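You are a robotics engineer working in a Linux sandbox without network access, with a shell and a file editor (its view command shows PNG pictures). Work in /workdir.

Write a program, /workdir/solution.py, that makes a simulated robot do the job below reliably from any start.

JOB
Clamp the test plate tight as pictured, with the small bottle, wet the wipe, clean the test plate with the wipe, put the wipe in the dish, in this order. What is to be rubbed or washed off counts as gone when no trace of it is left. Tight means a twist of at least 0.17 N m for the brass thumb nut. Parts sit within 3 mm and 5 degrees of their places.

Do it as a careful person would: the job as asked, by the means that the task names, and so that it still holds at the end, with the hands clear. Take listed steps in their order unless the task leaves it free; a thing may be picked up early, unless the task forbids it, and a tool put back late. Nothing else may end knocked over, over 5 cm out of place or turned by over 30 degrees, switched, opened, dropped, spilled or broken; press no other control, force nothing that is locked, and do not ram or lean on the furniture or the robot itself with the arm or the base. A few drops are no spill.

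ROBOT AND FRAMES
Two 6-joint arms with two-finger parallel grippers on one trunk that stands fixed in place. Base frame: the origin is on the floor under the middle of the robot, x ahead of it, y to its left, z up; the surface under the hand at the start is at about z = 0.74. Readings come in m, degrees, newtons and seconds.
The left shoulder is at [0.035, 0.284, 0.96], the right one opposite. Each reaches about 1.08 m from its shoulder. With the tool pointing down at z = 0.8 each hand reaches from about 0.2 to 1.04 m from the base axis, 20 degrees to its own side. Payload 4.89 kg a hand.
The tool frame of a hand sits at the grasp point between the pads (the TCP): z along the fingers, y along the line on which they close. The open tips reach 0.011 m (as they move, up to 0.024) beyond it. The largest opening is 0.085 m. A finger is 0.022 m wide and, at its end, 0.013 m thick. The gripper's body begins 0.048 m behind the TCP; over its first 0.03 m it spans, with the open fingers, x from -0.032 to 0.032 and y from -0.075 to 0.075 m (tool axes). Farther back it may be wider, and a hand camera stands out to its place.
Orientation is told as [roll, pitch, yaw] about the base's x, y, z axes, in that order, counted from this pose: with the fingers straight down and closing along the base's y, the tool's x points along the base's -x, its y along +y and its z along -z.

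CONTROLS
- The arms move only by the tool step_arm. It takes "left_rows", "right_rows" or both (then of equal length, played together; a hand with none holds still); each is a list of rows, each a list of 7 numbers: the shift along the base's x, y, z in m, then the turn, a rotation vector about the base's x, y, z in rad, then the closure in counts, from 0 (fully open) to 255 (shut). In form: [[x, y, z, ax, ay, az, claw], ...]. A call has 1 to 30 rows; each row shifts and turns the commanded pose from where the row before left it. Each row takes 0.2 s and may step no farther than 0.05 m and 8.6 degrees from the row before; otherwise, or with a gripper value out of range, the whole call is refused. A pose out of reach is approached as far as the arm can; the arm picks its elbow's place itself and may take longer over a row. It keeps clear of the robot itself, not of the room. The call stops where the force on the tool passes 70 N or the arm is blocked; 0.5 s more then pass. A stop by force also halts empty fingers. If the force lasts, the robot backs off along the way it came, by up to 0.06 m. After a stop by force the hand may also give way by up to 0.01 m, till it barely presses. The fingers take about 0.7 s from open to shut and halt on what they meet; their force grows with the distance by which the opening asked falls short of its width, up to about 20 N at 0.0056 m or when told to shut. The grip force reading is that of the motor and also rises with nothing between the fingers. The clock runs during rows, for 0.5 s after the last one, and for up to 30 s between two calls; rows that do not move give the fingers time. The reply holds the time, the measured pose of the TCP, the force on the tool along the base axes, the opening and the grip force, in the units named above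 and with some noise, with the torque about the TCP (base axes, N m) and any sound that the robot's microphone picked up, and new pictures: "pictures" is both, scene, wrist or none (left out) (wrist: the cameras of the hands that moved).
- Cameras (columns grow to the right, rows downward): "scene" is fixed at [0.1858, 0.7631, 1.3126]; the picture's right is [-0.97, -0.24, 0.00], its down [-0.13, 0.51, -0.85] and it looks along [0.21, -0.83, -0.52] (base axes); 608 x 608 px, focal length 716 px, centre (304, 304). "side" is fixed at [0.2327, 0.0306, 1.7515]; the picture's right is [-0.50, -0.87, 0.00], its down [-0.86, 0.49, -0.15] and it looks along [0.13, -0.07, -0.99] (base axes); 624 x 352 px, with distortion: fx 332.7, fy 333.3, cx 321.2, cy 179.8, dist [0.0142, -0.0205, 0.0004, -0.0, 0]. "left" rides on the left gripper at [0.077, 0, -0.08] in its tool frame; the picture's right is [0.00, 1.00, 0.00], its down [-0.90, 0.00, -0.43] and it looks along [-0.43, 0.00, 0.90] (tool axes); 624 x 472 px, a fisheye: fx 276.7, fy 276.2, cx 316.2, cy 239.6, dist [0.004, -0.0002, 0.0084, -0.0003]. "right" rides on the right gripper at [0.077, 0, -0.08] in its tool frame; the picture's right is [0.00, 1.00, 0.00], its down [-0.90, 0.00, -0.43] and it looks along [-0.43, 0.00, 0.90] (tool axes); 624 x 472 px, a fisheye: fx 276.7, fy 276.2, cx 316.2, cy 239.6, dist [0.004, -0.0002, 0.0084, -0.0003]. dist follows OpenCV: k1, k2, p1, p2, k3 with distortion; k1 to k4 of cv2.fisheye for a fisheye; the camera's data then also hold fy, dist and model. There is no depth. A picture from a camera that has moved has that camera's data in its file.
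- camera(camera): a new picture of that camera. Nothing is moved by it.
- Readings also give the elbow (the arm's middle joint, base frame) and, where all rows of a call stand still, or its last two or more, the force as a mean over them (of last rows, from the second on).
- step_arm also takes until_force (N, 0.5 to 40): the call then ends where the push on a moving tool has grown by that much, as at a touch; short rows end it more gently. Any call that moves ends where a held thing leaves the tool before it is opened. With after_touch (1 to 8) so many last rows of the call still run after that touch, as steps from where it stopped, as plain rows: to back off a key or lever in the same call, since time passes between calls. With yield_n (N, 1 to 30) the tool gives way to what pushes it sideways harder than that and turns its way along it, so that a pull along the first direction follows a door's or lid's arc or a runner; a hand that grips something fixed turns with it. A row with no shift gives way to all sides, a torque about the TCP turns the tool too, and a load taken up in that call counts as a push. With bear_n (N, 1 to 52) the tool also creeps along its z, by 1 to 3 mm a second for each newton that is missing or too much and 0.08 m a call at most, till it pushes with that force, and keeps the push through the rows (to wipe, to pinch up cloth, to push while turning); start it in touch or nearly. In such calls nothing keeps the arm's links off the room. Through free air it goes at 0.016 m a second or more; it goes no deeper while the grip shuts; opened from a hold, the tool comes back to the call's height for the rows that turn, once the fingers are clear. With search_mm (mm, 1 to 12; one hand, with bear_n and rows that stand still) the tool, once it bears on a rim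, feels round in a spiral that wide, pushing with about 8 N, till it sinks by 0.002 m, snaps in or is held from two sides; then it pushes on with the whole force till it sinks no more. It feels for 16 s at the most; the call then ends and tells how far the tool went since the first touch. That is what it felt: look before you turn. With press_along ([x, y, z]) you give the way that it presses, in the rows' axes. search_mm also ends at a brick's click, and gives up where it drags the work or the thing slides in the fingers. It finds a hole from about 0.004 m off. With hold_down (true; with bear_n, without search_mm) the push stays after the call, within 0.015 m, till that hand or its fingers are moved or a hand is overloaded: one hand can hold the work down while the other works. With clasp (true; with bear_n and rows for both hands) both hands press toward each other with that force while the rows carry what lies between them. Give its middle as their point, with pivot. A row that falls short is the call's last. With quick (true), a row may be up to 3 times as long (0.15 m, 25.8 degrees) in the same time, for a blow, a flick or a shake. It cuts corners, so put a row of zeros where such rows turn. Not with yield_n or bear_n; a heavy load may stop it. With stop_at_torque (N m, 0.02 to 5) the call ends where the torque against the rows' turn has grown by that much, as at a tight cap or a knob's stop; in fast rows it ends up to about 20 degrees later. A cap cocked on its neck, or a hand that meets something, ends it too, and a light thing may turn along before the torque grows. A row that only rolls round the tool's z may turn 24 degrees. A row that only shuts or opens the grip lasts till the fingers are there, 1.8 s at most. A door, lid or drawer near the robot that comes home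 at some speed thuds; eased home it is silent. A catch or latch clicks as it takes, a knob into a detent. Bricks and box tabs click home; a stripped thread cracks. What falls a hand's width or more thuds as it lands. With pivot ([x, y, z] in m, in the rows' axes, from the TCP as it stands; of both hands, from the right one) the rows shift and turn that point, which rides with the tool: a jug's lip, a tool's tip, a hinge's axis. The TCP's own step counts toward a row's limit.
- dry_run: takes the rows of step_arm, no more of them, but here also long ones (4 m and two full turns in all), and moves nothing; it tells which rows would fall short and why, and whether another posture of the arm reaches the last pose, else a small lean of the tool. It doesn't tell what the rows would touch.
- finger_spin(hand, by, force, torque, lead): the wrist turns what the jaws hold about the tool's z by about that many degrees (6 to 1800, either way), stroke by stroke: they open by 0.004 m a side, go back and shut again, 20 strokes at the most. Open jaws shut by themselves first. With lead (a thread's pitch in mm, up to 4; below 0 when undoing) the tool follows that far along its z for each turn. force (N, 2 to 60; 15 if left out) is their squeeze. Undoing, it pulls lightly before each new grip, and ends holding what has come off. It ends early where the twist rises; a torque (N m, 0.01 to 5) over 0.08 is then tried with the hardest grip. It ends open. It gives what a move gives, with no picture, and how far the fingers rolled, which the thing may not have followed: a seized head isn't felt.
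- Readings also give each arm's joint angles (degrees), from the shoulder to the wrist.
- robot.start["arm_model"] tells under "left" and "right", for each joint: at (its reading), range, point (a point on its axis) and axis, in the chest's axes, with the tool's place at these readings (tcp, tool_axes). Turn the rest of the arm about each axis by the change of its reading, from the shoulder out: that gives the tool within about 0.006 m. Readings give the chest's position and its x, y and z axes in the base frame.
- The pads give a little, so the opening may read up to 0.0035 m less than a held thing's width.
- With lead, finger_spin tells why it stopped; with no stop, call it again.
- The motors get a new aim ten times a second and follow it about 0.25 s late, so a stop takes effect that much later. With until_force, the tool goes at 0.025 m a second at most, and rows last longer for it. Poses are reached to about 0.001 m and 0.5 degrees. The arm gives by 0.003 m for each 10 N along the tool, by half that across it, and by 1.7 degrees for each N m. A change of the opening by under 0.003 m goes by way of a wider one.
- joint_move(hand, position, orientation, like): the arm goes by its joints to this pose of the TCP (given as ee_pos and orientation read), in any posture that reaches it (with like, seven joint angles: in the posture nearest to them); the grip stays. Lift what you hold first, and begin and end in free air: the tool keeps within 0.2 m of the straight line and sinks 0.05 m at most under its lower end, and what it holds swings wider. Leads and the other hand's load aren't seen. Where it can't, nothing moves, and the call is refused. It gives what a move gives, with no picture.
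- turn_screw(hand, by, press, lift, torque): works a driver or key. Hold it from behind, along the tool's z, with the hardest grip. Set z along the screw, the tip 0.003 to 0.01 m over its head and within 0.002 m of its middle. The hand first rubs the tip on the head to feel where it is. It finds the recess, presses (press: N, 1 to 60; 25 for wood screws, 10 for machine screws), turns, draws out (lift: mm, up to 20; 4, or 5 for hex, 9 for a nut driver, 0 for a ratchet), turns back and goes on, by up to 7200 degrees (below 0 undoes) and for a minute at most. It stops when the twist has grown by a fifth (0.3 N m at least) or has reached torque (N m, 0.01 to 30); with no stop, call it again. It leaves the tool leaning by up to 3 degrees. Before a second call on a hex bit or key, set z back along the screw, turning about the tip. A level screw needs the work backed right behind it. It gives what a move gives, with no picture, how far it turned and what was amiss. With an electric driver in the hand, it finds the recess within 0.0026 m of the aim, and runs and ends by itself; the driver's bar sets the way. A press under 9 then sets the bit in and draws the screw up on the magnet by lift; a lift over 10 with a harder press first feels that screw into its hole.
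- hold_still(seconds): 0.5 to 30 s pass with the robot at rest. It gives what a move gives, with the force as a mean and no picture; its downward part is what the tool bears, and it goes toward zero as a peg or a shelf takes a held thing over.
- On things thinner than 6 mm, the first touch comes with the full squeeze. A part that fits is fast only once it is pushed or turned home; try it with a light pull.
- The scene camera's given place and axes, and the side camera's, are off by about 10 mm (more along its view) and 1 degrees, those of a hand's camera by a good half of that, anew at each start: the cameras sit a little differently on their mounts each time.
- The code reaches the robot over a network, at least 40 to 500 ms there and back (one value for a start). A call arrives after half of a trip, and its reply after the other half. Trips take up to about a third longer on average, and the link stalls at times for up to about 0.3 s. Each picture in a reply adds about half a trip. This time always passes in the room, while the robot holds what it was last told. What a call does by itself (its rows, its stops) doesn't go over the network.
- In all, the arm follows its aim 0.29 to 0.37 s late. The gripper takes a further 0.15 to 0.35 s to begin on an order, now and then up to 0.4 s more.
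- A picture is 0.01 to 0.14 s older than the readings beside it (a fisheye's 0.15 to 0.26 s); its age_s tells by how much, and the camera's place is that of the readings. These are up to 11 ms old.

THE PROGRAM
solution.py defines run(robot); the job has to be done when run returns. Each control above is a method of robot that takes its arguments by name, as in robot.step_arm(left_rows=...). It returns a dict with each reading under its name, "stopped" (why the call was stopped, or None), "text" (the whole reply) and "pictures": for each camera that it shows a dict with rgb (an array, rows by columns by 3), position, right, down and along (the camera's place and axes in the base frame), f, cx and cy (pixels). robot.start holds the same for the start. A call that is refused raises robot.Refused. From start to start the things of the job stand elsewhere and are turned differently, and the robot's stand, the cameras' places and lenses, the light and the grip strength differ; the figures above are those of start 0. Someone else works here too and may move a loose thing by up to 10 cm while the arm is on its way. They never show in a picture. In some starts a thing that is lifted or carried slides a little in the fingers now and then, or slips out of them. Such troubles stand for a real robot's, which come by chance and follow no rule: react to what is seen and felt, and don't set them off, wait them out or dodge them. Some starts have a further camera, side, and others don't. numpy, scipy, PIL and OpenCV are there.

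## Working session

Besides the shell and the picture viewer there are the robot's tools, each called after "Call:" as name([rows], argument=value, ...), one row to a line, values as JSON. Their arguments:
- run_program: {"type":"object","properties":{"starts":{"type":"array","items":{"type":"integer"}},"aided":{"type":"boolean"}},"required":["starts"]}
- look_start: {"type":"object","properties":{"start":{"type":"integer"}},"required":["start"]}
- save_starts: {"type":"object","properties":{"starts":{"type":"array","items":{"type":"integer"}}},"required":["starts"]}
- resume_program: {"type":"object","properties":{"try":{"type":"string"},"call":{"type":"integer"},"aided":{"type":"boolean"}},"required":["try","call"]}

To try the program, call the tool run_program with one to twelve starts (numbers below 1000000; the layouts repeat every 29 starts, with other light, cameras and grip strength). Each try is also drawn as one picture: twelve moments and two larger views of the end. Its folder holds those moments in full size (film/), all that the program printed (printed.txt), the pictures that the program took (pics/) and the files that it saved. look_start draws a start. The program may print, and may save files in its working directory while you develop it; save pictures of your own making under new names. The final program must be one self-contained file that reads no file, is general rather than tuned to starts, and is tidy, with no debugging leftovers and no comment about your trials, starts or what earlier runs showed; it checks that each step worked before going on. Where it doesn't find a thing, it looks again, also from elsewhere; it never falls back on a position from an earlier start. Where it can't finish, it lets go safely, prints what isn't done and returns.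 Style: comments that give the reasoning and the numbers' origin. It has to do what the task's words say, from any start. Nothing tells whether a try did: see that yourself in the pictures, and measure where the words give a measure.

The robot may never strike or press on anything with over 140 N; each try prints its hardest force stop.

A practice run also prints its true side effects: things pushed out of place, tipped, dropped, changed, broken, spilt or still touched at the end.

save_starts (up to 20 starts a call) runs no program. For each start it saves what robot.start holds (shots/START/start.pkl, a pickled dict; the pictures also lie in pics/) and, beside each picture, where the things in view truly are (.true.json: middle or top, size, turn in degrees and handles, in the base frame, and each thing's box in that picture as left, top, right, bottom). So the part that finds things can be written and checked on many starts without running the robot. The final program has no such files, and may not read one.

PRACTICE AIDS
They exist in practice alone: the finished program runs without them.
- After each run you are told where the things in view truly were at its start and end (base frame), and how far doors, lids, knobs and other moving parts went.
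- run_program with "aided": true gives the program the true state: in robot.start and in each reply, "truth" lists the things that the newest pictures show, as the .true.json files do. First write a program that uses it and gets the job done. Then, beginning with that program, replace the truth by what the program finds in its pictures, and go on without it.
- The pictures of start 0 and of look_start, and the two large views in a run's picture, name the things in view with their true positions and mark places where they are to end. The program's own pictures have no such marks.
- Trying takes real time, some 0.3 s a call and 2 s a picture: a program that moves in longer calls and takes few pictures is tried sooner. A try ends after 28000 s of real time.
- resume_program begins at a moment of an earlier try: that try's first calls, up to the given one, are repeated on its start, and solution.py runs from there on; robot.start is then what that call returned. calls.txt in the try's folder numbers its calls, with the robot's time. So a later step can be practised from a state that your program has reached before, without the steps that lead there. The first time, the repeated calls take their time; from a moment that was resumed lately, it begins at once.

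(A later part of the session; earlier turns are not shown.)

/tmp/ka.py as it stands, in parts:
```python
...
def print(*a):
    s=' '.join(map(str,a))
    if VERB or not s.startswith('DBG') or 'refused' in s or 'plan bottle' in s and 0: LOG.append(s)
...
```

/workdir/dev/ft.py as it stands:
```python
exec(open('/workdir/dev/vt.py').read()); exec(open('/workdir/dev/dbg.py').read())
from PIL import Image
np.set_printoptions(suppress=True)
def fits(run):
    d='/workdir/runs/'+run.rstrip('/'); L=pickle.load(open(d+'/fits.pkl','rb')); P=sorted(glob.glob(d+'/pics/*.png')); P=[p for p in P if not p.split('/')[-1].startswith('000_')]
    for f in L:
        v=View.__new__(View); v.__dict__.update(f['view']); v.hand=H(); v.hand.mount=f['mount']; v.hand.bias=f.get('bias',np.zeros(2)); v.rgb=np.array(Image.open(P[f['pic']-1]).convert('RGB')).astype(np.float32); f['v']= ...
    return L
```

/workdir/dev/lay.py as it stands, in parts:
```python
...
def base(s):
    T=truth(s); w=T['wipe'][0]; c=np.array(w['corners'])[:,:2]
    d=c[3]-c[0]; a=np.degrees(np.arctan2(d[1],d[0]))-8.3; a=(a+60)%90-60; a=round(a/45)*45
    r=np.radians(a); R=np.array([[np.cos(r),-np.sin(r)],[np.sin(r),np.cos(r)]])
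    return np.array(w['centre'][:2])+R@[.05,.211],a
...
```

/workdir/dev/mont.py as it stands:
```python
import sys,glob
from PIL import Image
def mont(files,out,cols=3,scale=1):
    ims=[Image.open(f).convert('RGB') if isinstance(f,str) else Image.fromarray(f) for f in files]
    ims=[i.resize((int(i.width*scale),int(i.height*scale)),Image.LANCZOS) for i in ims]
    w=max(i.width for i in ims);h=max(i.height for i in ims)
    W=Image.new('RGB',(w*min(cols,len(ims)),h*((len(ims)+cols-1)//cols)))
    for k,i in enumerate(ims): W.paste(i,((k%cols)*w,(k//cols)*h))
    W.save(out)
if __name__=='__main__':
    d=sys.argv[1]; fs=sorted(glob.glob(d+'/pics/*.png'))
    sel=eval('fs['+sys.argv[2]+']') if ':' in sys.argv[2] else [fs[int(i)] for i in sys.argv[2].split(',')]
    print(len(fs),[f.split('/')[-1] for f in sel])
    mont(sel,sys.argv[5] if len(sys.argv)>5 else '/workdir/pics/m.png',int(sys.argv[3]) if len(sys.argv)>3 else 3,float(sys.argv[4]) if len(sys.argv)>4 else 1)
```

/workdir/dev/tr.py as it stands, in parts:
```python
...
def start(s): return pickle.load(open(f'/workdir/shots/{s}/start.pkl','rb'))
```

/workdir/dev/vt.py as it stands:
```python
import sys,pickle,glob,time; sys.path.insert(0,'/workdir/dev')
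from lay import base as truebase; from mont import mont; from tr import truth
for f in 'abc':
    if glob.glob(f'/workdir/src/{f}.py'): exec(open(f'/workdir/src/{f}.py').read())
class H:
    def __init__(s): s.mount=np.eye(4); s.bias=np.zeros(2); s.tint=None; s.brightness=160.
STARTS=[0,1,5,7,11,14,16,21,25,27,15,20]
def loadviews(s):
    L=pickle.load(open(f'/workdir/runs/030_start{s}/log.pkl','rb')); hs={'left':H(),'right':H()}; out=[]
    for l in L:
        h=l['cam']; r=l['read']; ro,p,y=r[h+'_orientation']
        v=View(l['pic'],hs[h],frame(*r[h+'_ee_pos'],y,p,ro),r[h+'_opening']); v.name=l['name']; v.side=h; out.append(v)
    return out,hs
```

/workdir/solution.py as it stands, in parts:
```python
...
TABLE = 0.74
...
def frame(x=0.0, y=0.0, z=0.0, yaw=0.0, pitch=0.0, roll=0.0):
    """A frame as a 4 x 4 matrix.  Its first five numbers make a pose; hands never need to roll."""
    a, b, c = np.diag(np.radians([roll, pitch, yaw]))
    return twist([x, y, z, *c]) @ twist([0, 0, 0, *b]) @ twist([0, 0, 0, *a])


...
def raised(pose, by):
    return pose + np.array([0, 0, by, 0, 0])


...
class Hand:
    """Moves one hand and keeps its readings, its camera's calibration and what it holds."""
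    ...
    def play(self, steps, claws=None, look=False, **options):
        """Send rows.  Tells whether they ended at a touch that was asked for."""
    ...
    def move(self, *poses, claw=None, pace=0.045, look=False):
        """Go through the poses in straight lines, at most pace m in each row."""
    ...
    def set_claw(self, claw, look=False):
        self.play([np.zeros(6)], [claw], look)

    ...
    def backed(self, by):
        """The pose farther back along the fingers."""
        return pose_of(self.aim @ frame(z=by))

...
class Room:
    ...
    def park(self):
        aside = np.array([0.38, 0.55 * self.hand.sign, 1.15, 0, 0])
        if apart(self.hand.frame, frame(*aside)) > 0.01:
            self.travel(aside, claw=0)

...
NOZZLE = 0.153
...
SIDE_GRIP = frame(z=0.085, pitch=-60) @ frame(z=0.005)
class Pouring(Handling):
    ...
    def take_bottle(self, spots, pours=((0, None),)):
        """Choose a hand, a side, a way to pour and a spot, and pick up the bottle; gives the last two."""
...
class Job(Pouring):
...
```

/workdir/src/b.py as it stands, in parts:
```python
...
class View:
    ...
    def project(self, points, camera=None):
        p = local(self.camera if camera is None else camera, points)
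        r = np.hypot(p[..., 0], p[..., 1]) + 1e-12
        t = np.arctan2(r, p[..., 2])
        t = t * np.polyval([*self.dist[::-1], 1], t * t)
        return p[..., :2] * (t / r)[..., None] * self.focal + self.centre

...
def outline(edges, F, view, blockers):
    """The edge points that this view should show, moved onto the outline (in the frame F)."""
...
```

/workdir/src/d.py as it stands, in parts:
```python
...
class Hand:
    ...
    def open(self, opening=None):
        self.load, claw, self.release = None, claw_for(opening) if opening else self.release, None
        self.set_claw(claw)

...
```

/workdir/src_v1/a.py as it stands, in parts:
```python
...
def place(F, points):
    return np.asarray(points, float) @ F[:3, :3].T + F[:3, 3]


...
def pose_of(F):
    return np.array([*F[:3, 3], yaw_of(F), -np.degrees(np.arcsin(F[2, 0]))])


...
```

```bash
cd /workdir; for r in 034_start0 034_start1 034_start8; do echo == $r; grep -vE "find (nut|red|silver|plate|dish)" runs/$r/dbg.txt | cut -c1-190 | sed 's/DBG //' | head -42; done
```

```text
== 034_start0
[13 p7 24s] calibrate right q=0.96 base [ 0.3522 -0.0499  0.74    0.0172 -0.    ] bias [ 0.9  -0.63]
[13 p7 24s] find bottle merit 0.48 [ 0.377  -0.2481  0.74    0.0172 -0.    ]
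[19 p10 38s] calibrate right q=0.97 base [ 0.3521 -0.05    0.74   -0.027  -0.    ] bias [ 0.95 -0.48]
[30 p15 61s] calibrate left q=0.98 base [ 0.3524 -0.0504  0.74   -0.0394 -0.    ] bias [ 0.73 -0.86]
[36 p18 75s] calibrate left q=0.97 base [ 0.3522 -0.0502  0.74   -0.0677 -0.    ] bias [ 0.86 -0.94]
[36 p18 75s] find bottle merit 0.55 [ 0.3769 -0.2488  0.74   -0.0677 -0.    ]
[36 p18 75s] find wipe merit 0.84 [ 0.3016 -0.2613  0.74    7.9124 -0.    ]
[38 p19 101s] check wipe q=0.97 moved [0.6 0.9 0. ] -0.01
[38 p19 101s] shades from above [1.32 1.35 1.4 ]
[40 p20 104s] check bottle q=0.93 moved [0.9 0.6 0. ] 0.00
[44 p20 104s] refused left [([0.41, -0.18, 0.87, -116.07, -60.0], True), ([0.31, -0.25, 0.89, -135.0, -60.0], False), ([0.41, -0.24, 0.83, -116.07, -60.0], True)]
[48 p20 104s] refused left [([0.35, -0.18, 0.87, -71.07, -60.0], True), ([0.31, -0.25, 0.89, -135.0, -60.0], False), ([0.41, -0.24, 0.83, -71.07, -60.0], True)]
[52 p20 104s] refused left [([0.41, -0.18, 0.87, -116.07, -60.0], True), ([0.29, -0.26, 0.89, 0.0, -60.0], False), ([0.41, -0.24, 0.83, -116.07, -60.0], True)]
[56 p20 104s] refused left [([0.41, -0.18, 0.87, -116.07, -60.0], True), ([0.29, -0.26, 0.89, 15.0, -60.0], False), ([0.41, -0.24, 0.83, -116.07, -60.0], True)]
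[60 p20 104s] refused left [([0.35, -0.18, 0.87, -71.07, -60.0], True), ([0.29, -0.26, 0.89, 0.0, -60.0], False), ([0.41, -0.24, 0.83, -71.07, -60.0], True)]
[64 p20 104s] refused left [([0.35, -0.18, 0.87, -71.07, -60.0], True), ([0.29, -0.26, 0.89, 15.0, -60.0], False), ([0.41, -0.24, 0.83, -71.07, -60.0], True)]
[66 p20 129s] plan bottle right [  0.383  -0.322   0.868  93.932 -60.   ] [  0.294  -0.246   0.888 -60.    -60.   ] [  0.408  -0.253   0.828  93.932 -60.   ]
[67 p21 134s] cap 0.97 0.14
[69 p21 138s] grasp 116 0.0483 6.0
[73 p22 153s] check wipe q=0.74 moved [-0.7  2.   0. ] -0.13
[76 p23 166s] wet 116 5.6 [0.9  0.96 1.   1.01 1.03] 1.3
[79 p24 180s] wet 120 9.7 [0.74 0.81 0.91 0.95 1.  ] 1.3
[82 p25 194s] wet 124 15.3 [0.71 0.8  0.85 0.89 0.93] 1.3
[85 p26 207s] wet 128 20.0 [0.76 0.84 0.85 0.87 0.94] 1.3
[88 p27 221s] wet 132 19.8 [0.79 0.84 0.85 0.86 0.95] 1.3
[93 p28 236s] cap 1.00 0.00
[93 p28 236s] Trouble: the wipe stays dry
[96 p29 242s] check wipe q=0.92 moved [ 0.4 -1.6  0. ] 0.00
[96 p29 242s] shades from above [0.97 1.07 1.22]
[98 p30 245s] check bottle q=0.00 moved [0. 0. 0.] 0.00
[98 p30 245s] find bottle merit 0.32 [ 0.4435 -0.2083  0.74   -0.027  -0.    ]
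[98 p30 245s] Trouble: the bottle is not where it was
[100 p31 249s] check wipe q=0.92 moved [0.5 0.1 0. ] -0.05
[100 p31 249s] shades from above [1.   1.12 1.29]
[102 p32 252s] check bottle q=0.00 moved [0. 0. 0.] 0.00
[102 p32 252s] find bottle merit 0.18 [ 0.4062 -0.2191  0.74   -0.027  -0.    ]
[102 p32 252s] Trouble: the bottle is not where it was
[105 p33 264s] check wipe q=0.92 moved [-0.2  0.3  0. ] 0.12
[105 p33 264s] shades from above [1.06 1.15 1.33]
[108 p34 276s] check bottle q=0.62 moved [ 0.4 -0.4  0. ] 0.00
[113 p34 292s] refused left [([0.45, -0.16, 0.87, -131.03, -60.0], True), ([0.31, -0.25, 0.89, -135.0, -60.0], False), ([0.41, -0.22, 0.83, -131.03, -60.0], True)]
[117 p34 292s] refused left [([0.38, -0.15, 0.87, -71.03, -60.0], True), ([0.31, -0.25, 0.89, -135.0, -60.0], False), ([0.41, -0.22, 0.83, -71.03, -60.0], True)]
== 034_start1
[13 p7 24s] calibrate right q=1.00 base [ 0.4517 -0.05    0.74    0.1466 -0.    ] bias [ 0.07 -1.04]
[13 p7 24s] find bottle merit 0.47 [ 0.5453 -0.2627  0.74    0.1466 -0.    ]
[19 p10 36s] calibrate right q=1.00 base [ 0.4518 -0.0499  0.74    0.098  -0.    ] bias [-0.06 -0.95]
[30 p15 57s] calibrate left q=1.00 base [ 0.452  -0.05    0.74   -0.1242 -0.    ] bias [-0.84 -0.97]
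[36 p18 69s] calibrate left q=1.00 base [ 0.452  -0.0501  0.74   -0.1041 -0.    ] bias [-0.82 -0.91]
[36 p18 69s] find bottle merit 0.55 [ 0.5449 -0.2636  0.74   -0.1041 -0.    ]
[36 p18 69s] find wipe merit 0.81 [ 0.4016 -0.2613  0.74    7.9901 -0.    ]
[38 p19 92s] check wipe q=0.97 moved [0.4 0.9 0. ] -0.14
[38 p19 92s] shades from above [1.32 1.34 1.35]
[40 p20 96s] check bottle q=0.95 moved [ 0.7 -0.1  0. ] 0.00
[42 p20 112s] plan bottle right [   0.607   -0.223    0.868 -147.104  -60.   ] [  0.402  -0.244   0.888 -90.    -60.   ] [   0.548   -0.261    0.828 -147.104  -60.   ]
[43 p21 118s] cap 1.00 0.36
[45 p21 122s] grasp 116 0.0495 10.5
[48 p22 128s] check wipe q=0.48 moved [ 0.9 -1.6  0. ] 0.42
[48 p22 128s] find wipe merit 0.39 [ 0.403  -0.2619  0.74    8.2225 -0.    ]
[51 p23 142s] wet 116 10.1 [0.99 1.   1.   1.01 1.03] 1.21
[54 p24 155s] wet 120 14.9 [0.83 0.86 0.88 0.9  0.98] 1.21
[57 p25 168s] wet 124 15.6 [0.83 0.85 0.88 0.89 0.95] 1.21
[60 p26 182s] wet 128 25.3 [0.94 0.96 0.96 0.96 0.97] 1.21
[63 p27 195s] wet 132 24.9 [0.93 0.95 0.97 0.98 0.98] 1.21
[67 p28 204s] cap 0.98 0.18
[67 p28 204s] Trouble: the wipe stays dry
[70 p29 210s] check wipe q=0.03 moved [1.  2.5 0. ] 0.02
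[70 p29 210s] find wipe merit 0.23 [ 0.3912 -0.1476  0.756  -0.0717 -0.    ]
[70 p29 210s] Trouble: the wipe is not where it was
[72 p30 214s] check wipe q=0.46 moved [-0.2  2.5  0. ] 0.15
[72 p30 214s] find wipe merit 0.00 None
[72 p30 214s] Trouble: the wipe is not where it was
[75 p31 223s] find wipe merit 0.00 None
[85 p36 242s] find wipe merit 0.00 None
[96 p41 263s] find wipe merit 0.00 None
[96 p41 263s] Trouble: the wipe is not to be seen
[106 p46 282s] find wipe merit 0.31 [ 0.4015 -0.2614  0.74    7.1323 -0.    ]
[109 p47 293s] check wipe q=0.11 moved [-4.1  1.8  0. ] 0.76
[109 p47 293s] find wipe merit 0.00 None
[109 p47 293s] Trouble: the wipe is not where it was
[111 p48 297s] find wipe merit 0.16 [ 0.5115 -0.1473  0.756  90.1786 -0.    ]
[113 p49 302s] check wipe q=0.49 moved [ 2.  -0.4  0. ] -0.42
[113 p49 302s] find wipe merit 0.17 [ 0.4017 -0.2604  0.74    7.6539 -0.    ]
[113 p49 302s] Trouble: the wipe is not where it was
[114 p49 307s] Not done: wet the wipe; clean the plate; put the wipe in the dish
[114 p49 307s] cpu 53
== 034_start8
[13 p7 23s] calibrate right q=1.00 base [ 0.4025 -0.1496  0.74    0.203  -0.    ] bias [-0.65 -0.52]
[13 p7 23s] find bottle merit 0.48 [ 0.4394 -0.3954  0.74    0.203  -0.    ]
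[19 p10 35s] calibrate right q=1.00 base [ 0.4024 -0.1497  0.74    0.14   -0.    ] bias [-0.51 -0.46]
[30 p15 56s] calibrate left q=1.00 base [ 0.4023 -0.1497  0.74   -0.111  -0.    ] bias [-0.7  -0.11]
[36 p18 67s] calibrate left q=1.00 base [ 0.4022 -0.1497  0.74   -0.1068 -0.    ] bias [-0.68 -0.13]
[36 p18 67s] find bottle merit 0.52 [ 0.4386 -0.3958  0.74   -0.1068 -0.    ]
[36 p18 67s] find wipe merit 0.83 [ 0.3521 -0.3608  0.74    7.9815 -0.    ]
[38 p19 90s] check wipe q=0.97 moved [0.2 1.  0. ] -0.14
[38 p19 90s] shades from above [1.43 1.46 1.49]
[41 p20 99s] check bottle q=0.69 moved [ 0.  -0.8  0. ] 0.00
[42 p20 99s] plan bottle right [  0.434  -0.322   0.868 -86.107 -60.   ] [  0.352  -0.343   0.888 -90.    -60.   ] [  0.453  -0.391   0.828 -86.107 -60.   ]
[43 p21 112s] cap 1.00 0.00
[45 p21 116s] grasp 116 0.0482 5.8
[48 p22 122s] check wipe q=0.00 moved [0. 0. 0.] 0.00
[48 p22 122s] find wipe merit 0.00 None
[48 p22 122s] Trouble: the wipe is not where it was
[54 p24 134s] find bottle merit 0.46 [ 0.4402 -0.3969  0.74    0.14   -0.    ]
[56 p25 137s] find wipe merit 0.91 [ 0.3517 -0.3594  0.74    7.9266 -0.    ]
[58 p26 139s] check wipe q=0.97 moved [ 0.1 -0.2  0. ] 0.12
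[58 p26 139s] shades from above [1.45 1.47 1.48]
[60 p27 142s] check bottle q=0.84 moved [-0.4  0.4  0. ] 0.00
[63 p27 142s] refused right [([0.45, -0.47, 0.87, 94.14, -60.0], True), ([0.35, -0.34, 0.89, -75.0, -60.0], True), ([0.46, -0.4, 0.83, 94.14, -60.0], True)]
[64 p27 142s] plan bottle right [  0.435  -0.324   0.868 -85.86  -60.   ] [  0.348  -0.344   0.888 -75.    -60.   ] [  0.449  -0.405   0.828 -85.86  -60.   ]
[65 p28 153s] cap 1.00 0.00
[67 p28 158s] grasp 116 0.0488 5.5
[70 p29 163s] check wipe q=0.00 moved [-0.8  0.   0. ] -0.47
[70 p29 163s] find wipe merit 0.00 None
[70 p29 163s] Trouble: the wipe is not where it was
[76 p31 176s] find bottle merit 0.44 [ 0.399  -0.4011  0.74    0.14   -0.    ]
[78 p32 179s] find wipe merit 0.88 [ 0.3522 -0.359   0.74    8.4782 -0.    ]
[80 p33 181s] check wipe q=0.96 moved [-0.1 -0.2  0. ] -0.08
[80 p33 181s] shades from above [1.35 1.37 1.39]
[82 p34 184s] check bottle q=0.45 moved [4.  2.1 0. ] 0.00
[82 p34 184s] find bottle merit 0.44 [ 0.4387 -0.396   0.74    0.14   -0.    ]
[82 p34 184s] Trouble: the bottle is not where it was
[84 p35 187s] check wipe q=0.97 moved [ 0.2 -0.5  0. ] -0.33
[84 p35 187s] shades from above [1.36 1.38 1.39]
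[87 p36 197s] check bottle q=0.65 moved [-0.1 -0.2  0. ] 0.00
[90 p36 197s] refused right [([0.44, -0.47, 0.87, 94.14, -60.0], True), ([0.35, -0.34, 0.89, -75.0, -60.0], True), ([0.45, -0.41, 0.83, 94.14, -60.0], True)]
[93 p36 197s] refused right [([0.44, -0.47, 0.87, 94.14, -60.0], True), ([0.35, -0.34, 0.89, -75.0, -60.0], True), ([0.45, -0.4, 0.83, 94.14, -60.0], True)]
[94 p36 197s] plan bottle right [  0.433  -0.322   0.868 -85.86  -60.   ] [  0.348  -0.344   0.888 -75.    -60.   ] [  0.447  -0.404   0.828 -85.86  -60.   ]
[96 p37 218s] cap 1.00 0.00
```

```bash
cd /workdir; python3 - <<'EOF'
import glob,sys; sys.path.insert(0,'dev')
from mont import mont
def P(r,ks): 
    fs=sorted(glob.glob(f'runs/{r}/pics/*.png')); fs=[f for f in fs if '/000_' not in f]; return [fs[k-1] for k in ks]
mont(P('034_start0',[22,23,24,25,29])+P('034_start1',[22,23,24,26,29])+P('034_start8',[19,20,22,29,34]),'pics/m.png',5,.62)
EOF
```

```text
(no output)
```

View /workdir/pics/m.png

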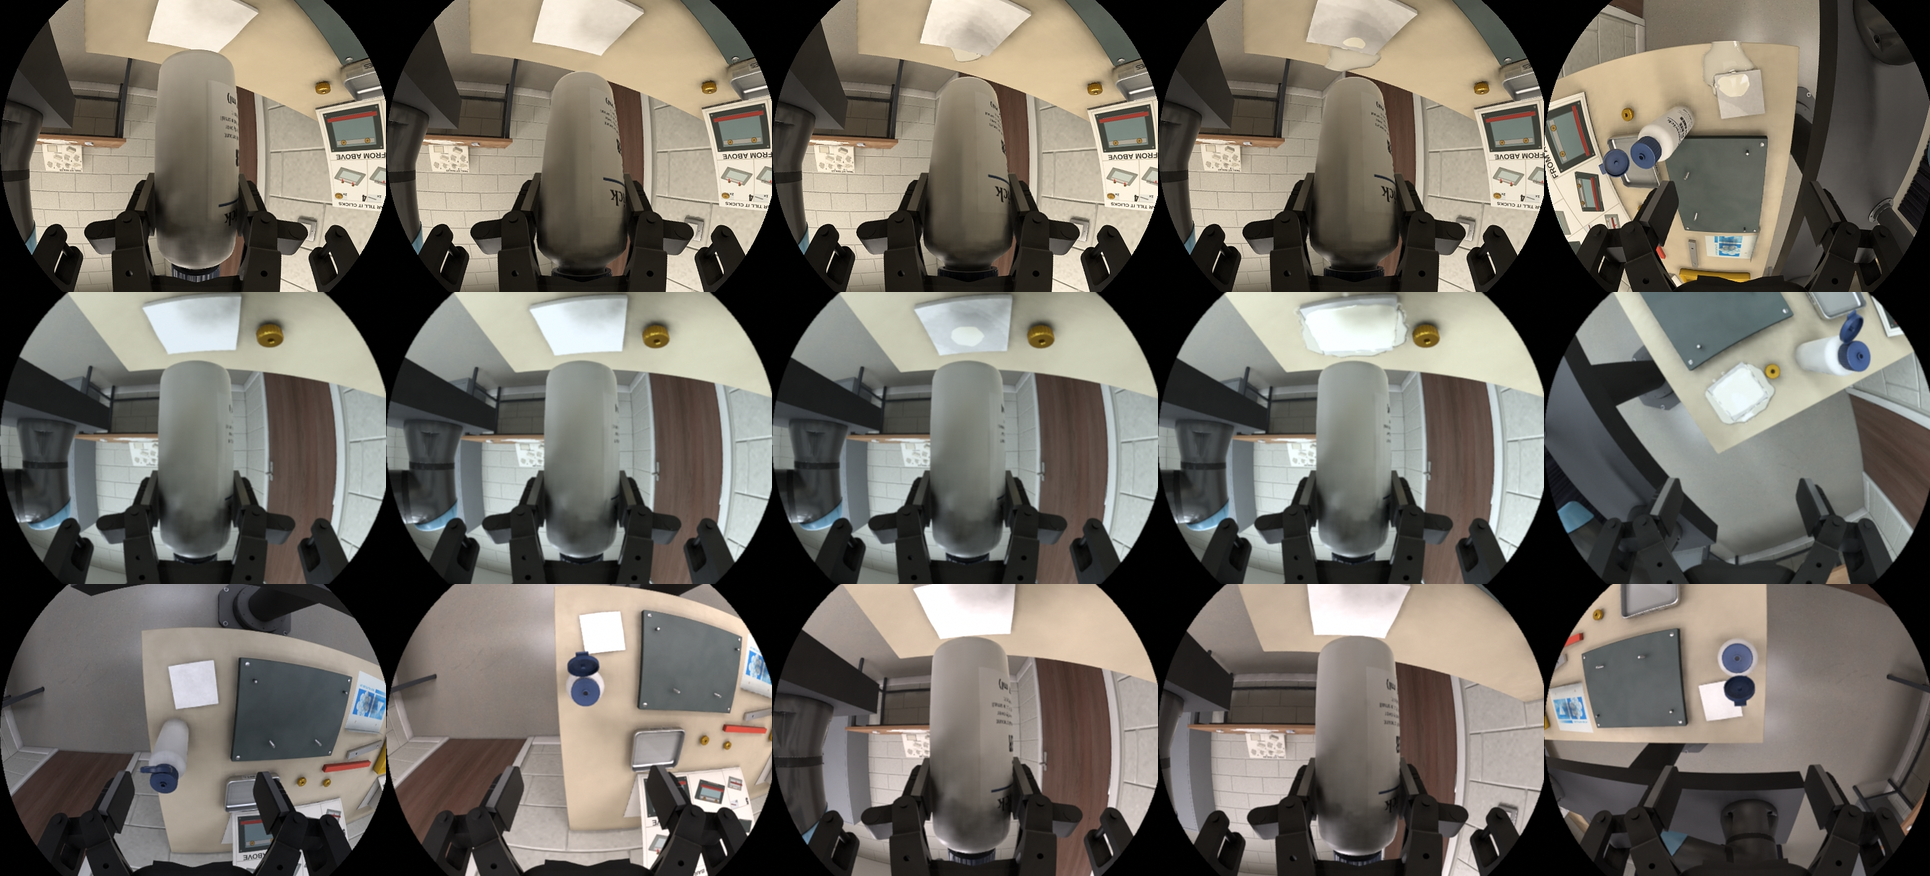

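```bash
cd /workdir; cat dev/dbg.py; cat runs/034_start1/calls.txt | sed -n 44,52p | cut -c1-200; python3 - <<'EOF'
exec(open('/workdir/dev/ft.py').read())
L=fits('034_start8')
f=[f for f in L if f['pic']==22][0]; v=f['v']; print(v.table_colour, pose_of(f['F']), pose_of(v.hand_frame))
pt,n,c=outline(f['edges'],f['F'],v,f['blockers']); print(len(pt),len(f['edges'])); pt2,_,_=outline(f['edges'],f['F'],v,[]); print(len(pt2))
print(v.project(place(f['F'],[[.0375,.0375,.004],[-.0375,.0375,.004],[.0375,-.0375,.004],[-.0375,-.0375,.004]])).round())
print(v.rgb[40,320],v.rgb[40,180],v.rgb[40,440])
for b in f['blockers']: print(pose_of(b[0]).round(3),b[1],b[2])
EOF
```

```text
def overlay(th,F,v,blockers=(),size=None,zoom=4,at=None,reach=.002,edges=None):
    pt,n,c=outline(th.edges if edges is None else edges,F,v,blockers)
    ctr=v.project(place(F,[0,0,th.level] if at is None else at)); size=size or (70,70)
    im=cv2.getRectSubPix(v.rgb,size,tuple(map(float,ctr))); im=np.clip(cv2.resize(im,None,fx=zoom,fy=zoom,interpolation=cv2.INTER_CUBIC),0,255).astype(np.uint8)
    P=lambda p:tuple(((p-ctr)*zoom+(np.array(size)*zoom-1)/2).round().astype(int).tolist())
    if len(pt):
        px,ac,ok=find_edges(v,F,pt,n,c,reach)
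        for a,b,o in zip(v.project(place(F,pt)),px,ok):
            cv2.circle(im,P(a),1,(0,255,0) if o else (255,0,255),-1)
            if o: cv2.line(im,P(a),P(b),(255,0,0))
    return im
44 119.6 s step_arm
45 121.8 s step_arm
46 123.3 s step_arm
47 124.7 s step_arm
48 128.1 s step_arm
49 134.2 s step_arm
50 135.9 s step_arm
51 141.7 s step_arm
52 147.3 s step_arm
[219.64105 197.03516 174.1306 ] [ 0.35217075 -0.35972043  0.74        7.84405488 -0.        ] [  0.3514      -0.3424       0.8873     -89.97285514 -59.8       ]
19 72
53
[[394. -13.]
 [230.   6.]
 [384.  79.]
 [273.  87.]]
[255. 246. 247.] [213. 191. 169.] [205. 183. 161.]
[ 0.402 -0.15   0.748  0.14  -0.   ] (0.1, 0.135, 0.008) 0
[   0.35    -0.347    0.859 -179.88    -0.1  ] (0, 0, 0.05) 0.025
[   0.35    -0.347    0.936 -179.88    -0.1  ] (0, 0, 0) 0.02
[   0.319   -0.347    0.962 -179.88    -0.1  ] (0, 0, 0) 0.019
[ 0.552  0.108  0.747 87.942 -0.   ] [0.12   0.009  0.0075] 0.0
[ 0.602 -0.222  0.751 92.275 -0.   ] [0.065 0.055 0.011] 0
[ 0.496  0.166  0.746 99.297 -0.   ] [0.095  0.011  0.0065] 0.0
[ 0.583 -0.079  0.747 -0.107 -0.   ] (0, 0, 0) 0.0125
[ 0.604  0.029  0.747 -0.107 -0.   ] (0, 0, 0) 0.0125
```

```bash
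cd /workdir; cat > dev/x_dose_head.py <<'EOF'

class Arm:
    def __init__(s,*a): s.used=np.array([1,1,0,1,1,1,1],bool)
def legs(x,y,yaw,up=0.0):
    over=frame(x,y,TABLE+up,yaw)@frame(-0.012)
    return [pose_of(over@frame(z=lo,pitch=t)@frame(z=-NOZZLE)@SIDE_GRIP) for t,lo in ((0,.213),(30,.19),(60,.15),(90,.1),(115,.06),(140,.038))]
EOF
cat > dev/x_dose1.py <<'EOF'
def run(robot):
    h=Hand(robot,'right'); h.claw=116; Z=np.zeros(6)
    def st(c,n=3):
        t=h.reply['time']; h.play([Z]*n,[c]*n); print(c,h.grip,h.opening,round(h.reply['time']-t,1),end=' | ')
    for c in list(range(116,129)): st(c)
    print()
    for c in (127,126,125,124,123,122,121,120,119,118,117,116): st(c)
    print()
    for c in (120,116,119,116,121,116,120,124,116,118,116,122,116): st(c)
    print()
    for c in (117,118,119,120,121,122,116): st(c,1)
    print()
EOF
cat src/[a-h].py dev/x_dose_head.py dev/x_dose1.py > solution.py
```

```text
(no output)
```

Call:
resume_program(try="034_start1", call=48, aided=true)

```text
start 1: the program ran to its end; ended at 187 s after 45 calls; force stops 0; side effects: none; picture: runs/035_start1/film.png
truly, at the start (base frame, m): test plate middle [0.402, 0.211, 0.749], turned -93.0 degrees; head clamp bar middle [0.563, 0.244, 0.746], turned 109.0 degrees; tail clamp bar middle [0.699, 0.198, 0.747], turned -91.0 degrees; brass thumb nut middle [0.695, -0.011, 0.747], turned 131.0 degrees; brass thumb nut middle [0.471, -0.256, 0.747], turned -116.0 degrees; small bottle middle [0.545, -0.263, 0.813], turned 15.0 degrees; wipe middle [0.402, -0.26, 0.743]; waste top [0.655, -0.15, 0.744], turned -90.0 degrees; small bottle flip lid middle [0.537, -0.233, 0.902], turned to 130.0 degrees (shut 0.0, open 140.0); small bottle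 cap middle [0.545, -0.263, 0.88], turned 15.0 degrees; dish middle [0.655, -0.15, 0.751], turned -90.0 degrees; leaflet middle [0.837, -0.074, 0.873], turned -88.0 degrees; keeper cap middle [0.502, 0.59, 0.874], turned -90.0 degrees; scrap tray middle [0.502, 0.455, 0.757], turned -90.0 degrees; leaflet middle [0.791, 0.695, 0.873], turned -90.0 degrees; gum pipe middle [0.502, 0.695, 0.853], turned -90.0 degrees
truly, at the end (base frame, m): test plate middle [0.402, 0.211, 0.749], turned -93.0 degrees; head clamp bar middle [0.563, 0.244, 0.746], turned 109.0 degrees; tail clamp bar middle [0.699, 0.198, 0.747], turned -91.0 degrees; brass thumb nut middle [0.695, -0.011, 0.747], turned 131.0 degrees; brass thumb nut middle [0.471, -0.256, 0.747], turned -116.0 degrees; small bottle middle [0.401, -0.248, 0.873], turned 71.0 degrees; wipe middle [0.402, -0.26, 0.743]; waste top [0.655, -0.15, 0.744], turned -90.0 degrees; small bottle cap middle [0.401, -0.248, 0.94], turned 71.0 degrees; small bottle flip lid middle [0.372, -0.238, 0.962], turned to 130.2 degrees (shut 0.0, open 140.0); keeper cap middle [0.502, 0.59, 0.874], turned -90.0 degrees; dish middle [0.655, -0.15, 0.751], turned -90.0 degrees; gum pipe middle [0.502, 0.695, 0.853], turned -90.0 degrees; steel roller middle [0.502, 0.695, 0.819], turned -90.0 degrees; keeper cap middle [0.502, 0.8, 0.874], turned -90.0 degrees; new blue roller middle [0.502, 0.695, 0.786], turned -90.0 degrees
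truly, parts that move: small bottle flip lid turns from 0 (shut) to 140 (open) degrees: 130 at the start, 130 to 130.2 on the way, 130.2 at the end
116 7.3 0.0491 1.4 | 117 7.4 0.0491 1.3 | 118 13.4 0.0491 2.0 | 119 13.0 0.0491 1.4 | 120 12.3 0.0491 1.3 | 121 12.7 0.0491 1.4 | 122 14.8 0.0491 1.3 | 123 14.9 0.0491 1.4 | 124 15.1 0.0491 1.3 | 125 15.2 0.0491 1.4 | 126 19.6 0.0491 1.3 | 127 20.2 0.0491 1.3 | 128 25.4 0.0491 1.4 | 
127 25.8 0.0491 1.4 | 126 25.8 0.0491 1.3 | 125 25.2 0.0491 1.4 | 124 15.7 0.0491 1.3 | 123 15.9 0.0491 1.4 | 122 15.6 0.0491 1.3 | 121 15.7 0.0491 1.3 | 120 16.4 0.0491 1.4 | 119 15.8 0.0491 1.3 | 118 10.9 0.0491 1.4 | 117 10.3 0.0491 1.3 | 116 10.5 0.0491 1.4 | 
120 14.9 0.0491 1.3 | 116 8.0 0.0491 1.4 | 119 12.4 0.0491 1.3 | 116 10.7 0.0491 1.4 | 121 15.7 0.0491 1.3 | 116 8.1 0.0491 1.3 | 120 14.4 0.0491 1.6 | 124 15.4 0.0491 1.3 | 116 7.8 0.0491 1.4 | 118 12.3 0.0491 1.3 | 116 10.5 0.0491 1.4 | 122 15.0 0.0491 1.4 | 116 8.0 0.0491 1.3 | 
117 8.3 0.0491 1.0 | 118 12.5 0.0491 1.5 | 119 12.4 0.0491 1.0 | 120 12.5 0.0491 0.9 | 121 12.8 0.0491 1.0 | 122 15.2 0.0491 1.6 | 116 8.5 0.0491 1.6 |
```

```bash
cd /workdir; cat > dev/x_dose2.py <<'EOF'
def run(robot):
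    h=Hand(robot,'right'); h.claw=116; Z=np.zeros(6)
    def st(c,n=3):
        t=h.reply['time']; h.play([Z]*n,[c]*n); print(c,h.grip,h.opening,round(h.reply['time']-t,1),end=' | ')
    L=legs(.45,-.1,-90,.02); h.move(raised(h.pose,.03),L[0],pace=.025); h.move(*L[1:],pace=.025); st(116)
    PLAN
    h.move(*L[-2::-1],pace=.025,look=True); print(h.grip)
EOF
cat src/[a-h].py dev/x_dose_head.py dev/x_dose2.py | sed 's/^    PLAN/    st(120,5)/' > solution.py
```

```text
(no output)
```

Call:
resume_program(try="034_start1", call=48)

```text
start 1: the program ran to its end; ended at 144 s after 5 calls; force stops 0; side effects: spilled 10 ml or g; something was spilt; picture: runs/036_start1/film.png
truly, at the start (base frame, m): test plate middle [0.402, 0.211, 0.749], turned -93.0 degrees; head clamp bar middle [0.563, 0.244, 0.746], turned 109.0 degrees; tail clamp bar middle [0.699, 0.198, 0.747], turned -91.0 degrees; brass thumb nut middle [0.695, -0.011, 0.747], turned 131.0 degrees; brass thumb nut middle [0.471, -0.256, 0.747], turned -116.0 degrees; small bottle middle [0.545, -0.263, 0.813], turned 15.0 degrees; wipe middle [0.402, -0.26, 0.743]; waste top [0.655, -0.15, 0.744], turned -90.0 degrees; small bottle flip lid middle [0.537, -0.233, 0.902], turned to 130.0 degrees (shut 0.0, open 140.0); small bottle cap middle [0.545, -0.263, 0.88], turned 15.0 degrees; dish middle [0.655, -0.15, 0.751], turned -90.0 degrees; leaflet middle [0.837, -0.074, 0.873], turned -88.0 degrees; keeper cap middle [0.502, 0.59, 0.874], turned -90.0 degrees; scrap tray middle [0.502, 0.455, 0.757], turned -90.0 degrees; leaflet middle [0.791, 0.695, 0.873], turned -90.0 degrees; gum pipe middle [0.502, 0.695, 0.853], turned -90.0 degrees
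truly, at the end (base frame, m): test plate middle [0.402, 0.211, 0.749], turned -93.0 degrees; head clamp bar middle [0.563, 0.244, 0.746], turned 109.0 degrees; tail clamp bar middle [0.699, 0.198, 0.747], turned -91.0 degrees; brass thumb nut middle [0.695, -0.011, 0.747], turned 131.0 degrees; brass thumb nut middle [0.471, -0.256, 0.747], turned -116.0 degrees; small bottle middle [0.449, -0.089, 0.893], turned 71.0 degrees; wipe middle [0.402, -0.26, 0.743]; waste top [0.655, -0.15, 0.744], turned -90.0 degrees; small bottle cap middle [0.449, -0.089, 0.96], turned 71.0 degrees; small bottle flip lid middle [0.42, -0.079, 0.982], turned to 130.0 degrees (shut 0.0, open 140.0); dish middle [0.655, -0.15, 0.751], turned -90.0 degrees; keeper cap middle [0.502, 0.59, 0.874], turned -90.0 degrees; gum pipe middle [0.502, 0.695, 0.853], turned -90.0 degrees; steel roller middle [0.502, 0.695, 0.819], turned -90.0 degrees; leaflet middle [0.837, -0.074, 0.873], turned -88.0 degrees; keeper cap middle [0.502, 0.8, 0.874], turned -90.0 degrees
truly, parts that move: small bottle flip lid turns from 0 (shut) to 140 (open) degrees: 130 at the start, 130 to 130 on the way, 130 at the end
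116 6.9 0.0491 1.3 | 120 15.0 0.0491 2.2 | 14.8
```

```bash
cd /workdir; cat src/[a-h].py dev/x_dose_head.py dev/x_dose2.py | sed 's/^    PLAN/    h.play([Z]*8,[128,128]+[116]*6); print(h.grip)/' > solution.py
```

```text
(no output)
```

Call:
resume_program(try="034_start1", call=48)

```text
start 1: the program ran to its end; ended at 145 s after 5 calls; force stops 0; side effects: spilled 14 ml or g; something was spilt; picture: runs/037_start1/film.png
truly, at the start (base frame, m): test plate middle [0.402, 0.211, 0.749], turned -93.0 degrees; head clamp bar middle [0.563, 0.244, 0.746], turned 109.0 degrees; tail clamp bar middle [0.699, 0.198, 0.747], turned -91.0 degrees; brass thumb nut middle [0.695, -0.011, 0.747], turned 131.0 degrees; brass thumb nut middle [0.471, -0.256, 0.747], turned -116.0 degrees; small bottle middle [0.545, -0.263, 0.813], turned 15.0 degrees; wipe middle [0.402, -0.26, 0.743]; waste top [0.655, -0.15, 0.744], turned -90.0 degrees; small bottle flip lid middle [0.537, -0.233, 0.902], turned to 130.0 degrees (shut 0.0, open 140.0); small bottle cap middle [0.545, -0.263, 0.88], turned 15.0 degrees; dish middle [0.655, -0.15, 0.751], turned -90.0 degrees; leaflet middle [0.837, -0.074, 0.873], turned -88.0 degrees; keeper cap middle [0.502, 0.59, 0.874], turned -90.0 degrees; scrap tray middle [0.502, 0.455, 0.757], turned -90.0 degrees; leaflet middle [0.791, 0.695, 0.873], turned -90.0 degrees; gum pipe middle [0.502, 0.695, 0.853], turned -90.0 degrees
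truly, at the end (base frame, m): test plate middle [0.402, 0.211, 0.749], turned -93.0 degrees; head clamp bar middle [0.563, 0.244, 0.746], turned 109.0 degrees; tail clamp bar middle [0.699, 0.198, 0.747], turned -91.0 degrees; brass thumb nut middle [0.695, -0.011, 0.747], turned 131.0 degrees; brass thumb nut middle [0.471, -0.256, 0.747], turned -116.0 degrees; small bottle middle [0.45, -0.087, 0.893], turned 71.0 degrees; wipe middle [0.402, -0.26, 0.743]; waste top [0.655, -0.15, 0.744], turned -90.0 degrees; small bottle cap middle [0.45, -0.088, 0.96], turned 71.0 degrees; small bottle flip lid middle [0.421, -0.078, 0.982], turned to 130.0 degrees (shut 0.0, open 140.0); dish middle [0.655, -0.15, 0.751], turned -90.0 degrees; keeper cap middle [0.502, 0.59, 0.874], turned -90.0 degrees; gum pipe middle [0.502, 0.695, 0.853], turned -90.0 degrees; steel roller middle [0.502, 0.695, 0.819], turned -90.0 degrees; leaflet middle [0.837, -0.074, 0.873], turned -88.0 degrees; keeper cap middle [0.502, 0.8, 0.874], turned -90.0 degrees
truly, parts that move: small bottle flip lid turns from 0 (shut) to 140 (open) degrees: 130 at the start, 130 to 130 on the way, 130 at the end
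116 6.9 0.0491 1.3 | 8.4
8.2
```

```bash
cd /workdir; cat src/[a-h].py dev/x_dose_head.py dev/x_dose2.py | sed 's/^    PLAN/    st(120,5)/; s/legs(.45,-.1,-90,.02)/legs(.402,-.26,-90,.0)/; s/; print(h.grip)$/; print(h.grip); h.move(np.array([.5,-.25,1.0,-150,-40]),look=True)/' > solution.py
```

```text
(no output)
```

Call:
resume_program(try="034_start1", call=48)

```text
start 1: the program ran to its end; ended at 146 s after 6 calls; force stops 0; side effects: something was spilt; picture: runs/038_start1/film.png
truly, at the start (base frame, m): test plate middle [0.402, 0.211, 0.749], turned -93.0 degrees; head clamp bar middle [0.563, 0.244, 0.746], turned 109.0 degrees; tail clamp bar middle [0.699, 0.198, 0.747], turned -91.0 degrees; brass thumb nut middle [0.695, -0.011, 0.747], turned 131.0 degrees; brass thumb nut middle [0.471, -0.256, 0.747], turned -116.0 degrees; small bottle middle [0.545, -0.263, 0.813], turned 15.0 degrees; wipe middle [0.402, -0.26, 0.743]; waste top [0.655, -0.15, 0.744], turned -90.0 degrees; small bottle flip lid middle [0.537, -0.233, 0.902], turned to 130.0 degrees (shut 0.0, open 140.0); small bottle cap middle [0.545, -0.263, 0.88], turned 15.0 degrees; dish middle [0.655, -0.15, 0.751], turned -90.0 degrees; leaflet middle [0.837, -0.074, 0.873], turned -88.0 degrees; keeper cap middle [0.502, 0.59, 0.874], turned -90.0 degrees; scrap tray middle [0.502, 0.455, 0.757], turned -90.0 degrees; leaflet middle [0.791, 0.695, 0.873], turned -90.0 degrees; gum pipe middle [0.502, 0.695, 0.853], turned -90.0 degrees
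truly, at the end (base frame, m): test plate middle [0.402, 0.211, 0.749], turned -93.0 degrees; head clamp bar middle [0.563, 0.244, 0.746], turned 109.0 degrees; tail clamp bar middle [0.699, 0.198, 0.747], turned -91.0 degrees; brass thumb nut middle [0.695, -0.011, 0.747], turned 131.0 degrees; brass thumb nut middle [0.471, -0.256, 0.747], turned -116.0 degrees; small bottle middle [0.501, -0.249, 0.985], turned 10.0 degrees; wipe middle [0.402, -0.26, 0.742]; waste top [0.655, -0.15, 0.744], turned -90.0 degrees; small bottle cap middle [0.481, -0.261, 1.048], turned 10.0 degrees; small bottle flip lid middle [0.468, -0.235, 1.072], turned to 130.0 degrees (shut 0.0, open 140.0); keeper cap middle [0.502, 0.59, 0.874], turned -90.0 degrees; dish middle [0.655, -0.15, 0.751], turned -90.0 degrees; gum pipe middle [0.502, 0.695, 0.853], turned -90.0 degrees; steel roller middle [0.502, 0.695, 0.819], turned -90.0 degrees; keeper cap middle [0.502, 0.8, 0.874], turned -90.0 degrees; new blue roller middle [0.502, 0.695, 0.786], turned -90.0 degrees
truly, parts that move: small bottle flip lid turns from 0 (shut) to 140 (open) degrees: 130 at the start, 130 to 130 on the way, 130 at the end
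116 7.5 0.0491 1.3 | 120 14.9 0.0491 2.4 | 15.3
```

```bash
cd /workdir; ls runs/038_start1/pics runs/038_start1/film; cat runs/038_start1/printed.txt | head; python3 - <<'EOF'
import glob,sys; sys.path.insert(0,'dev')
from mont import mont
from PIL import Image
fs=sorted(glob.glob('runs/038_start1/pics/*.png')); print(fs)
mont(fs[-2:]+sorted(glob.glob('runs/038_start1/film/*'))[-1:],'pics/m.png',3,1)
EOF
```

```text
runs/038_start1/film:
00_123s.png
01_123s.png
02_134s.png
03_134s.png
04_134s.png
05_134s.png
06_143s.png
07_143s.png
08_143s.png
09_143s.png
10_146s.png
11_146s.png

runs/038_start1/pics:
065_right.json
065_right.png
071_right.json
071_right.png
073_right.json
073_right.png
116 7.5 0.0491 1.3 | 120 14.9 0.0491 2.4 | 15.3
['runs/038_start1/pics/065_right.png', 'runs/038_start1/pics/071_right.png', 'runs/038_start1/pics/073_right.png']
```

View /workdir/pics/m.png

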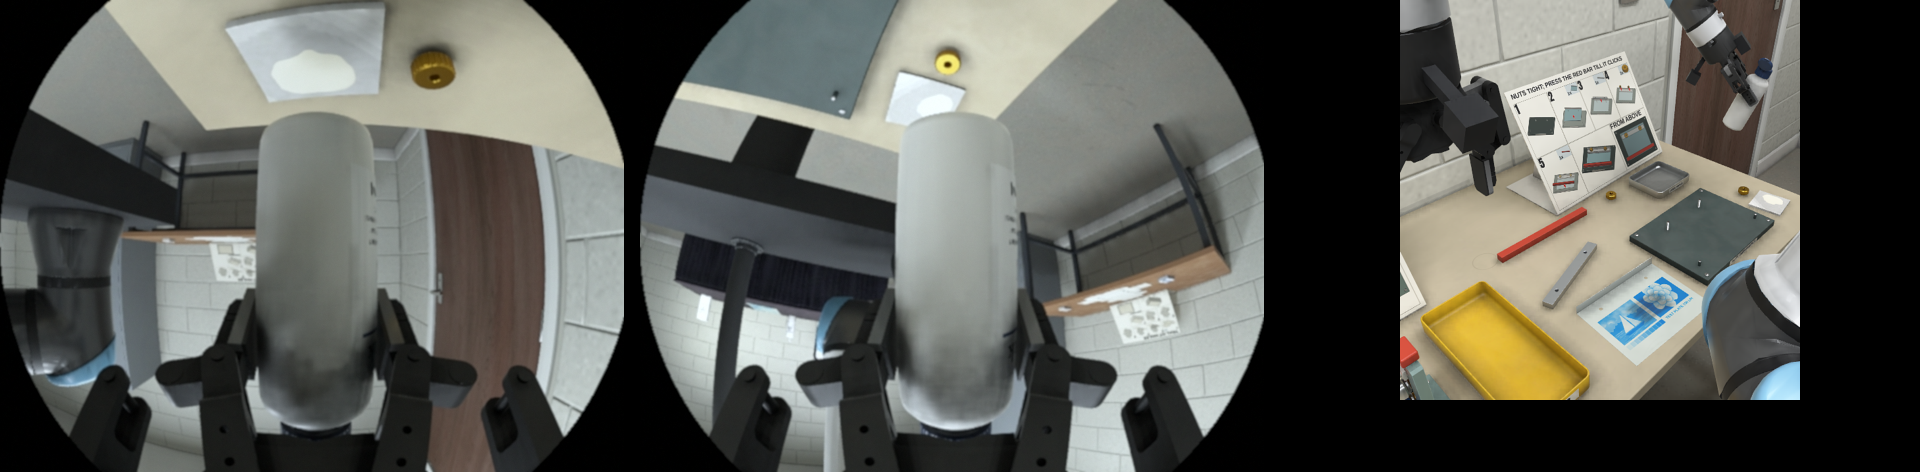

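```bash
cd /workdir; cat > dev/x_truth.py <<'EOF'

def truth_job(robot):
    job=Job(robot); T={}
    for t in robot.start['truth']: T.setdefault(t['name'],[]).append(t)
    w=T['wipe'][0]; c=np.array(w['corners'])[:,:2]; d=c[3]-c[0]; a=np.degrees(np.arctan2(d[1],d[0]))-8.3; a=(a+60)%90-60; a=round(a/45)*45
    job.base.frame=frame(*w['centre'][:2],TABLE,a)@frame(.05,.211)
    for th,name in ((job.plate,'test plate'),(job.head_bar,'head clamp bar'),(job.tail_bar,'tail clamp bar'),(job.dish,'dish')):
        if name in T: t=T[name][0]; th.frame=frame(*t['centre'][:2],TABLE,t['yaw'])
    t=T['small bottle'][0]; job.bottle.frame=frame(*t['centre'][:2],TABLE,t['yaw']+90)
    job.wipe.frame=frame(*w['centre'][:2],TABLE,a+8.3)
    for nut,t in zip(job.nuts,T['brass thumb nut']): nut.frame=frame(*t['centre'][:2],TABLE)
    job.hand=job.hands[1]; job.park(); job.hand=job.hands[0]
    return job
EOF
cat > dev/x_stair.py <<'EOF'
class Stop(Exception): pass
def run(robot):
    job=truth_job(robot); Job.see_cap=lambda s:None; Z=np.zeros(6); real=print
    globals()['print']=lambda *a:None
    def close(h,claws,**o):
        def st(c): h.play([Z]*3,[c]*3); return f'{c}:{h.grip:.1f}'
        h.play([Z]*2,[90,110]); real(h.side,h.opening,h.grip)
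        real(' '.join(st(c) for c in range(111,131)))
        st(112); real(' '.join(st(c) for c in range(112,129)))
        st(113); real(' '.join(st(c) for c in range(113,129)),st(255))
        h.set_claw(0); h.move(h.backed(.08),pace=.02); raise Stop
    Hand.close=close
    try: job.take_bottle([(0,job.bottle.frame)])
    except Stop: pass
EOF
cat src/[a-h].py dev/x_truth.py dev/x_stair.py > solution.py
```

```text
(no output)
```

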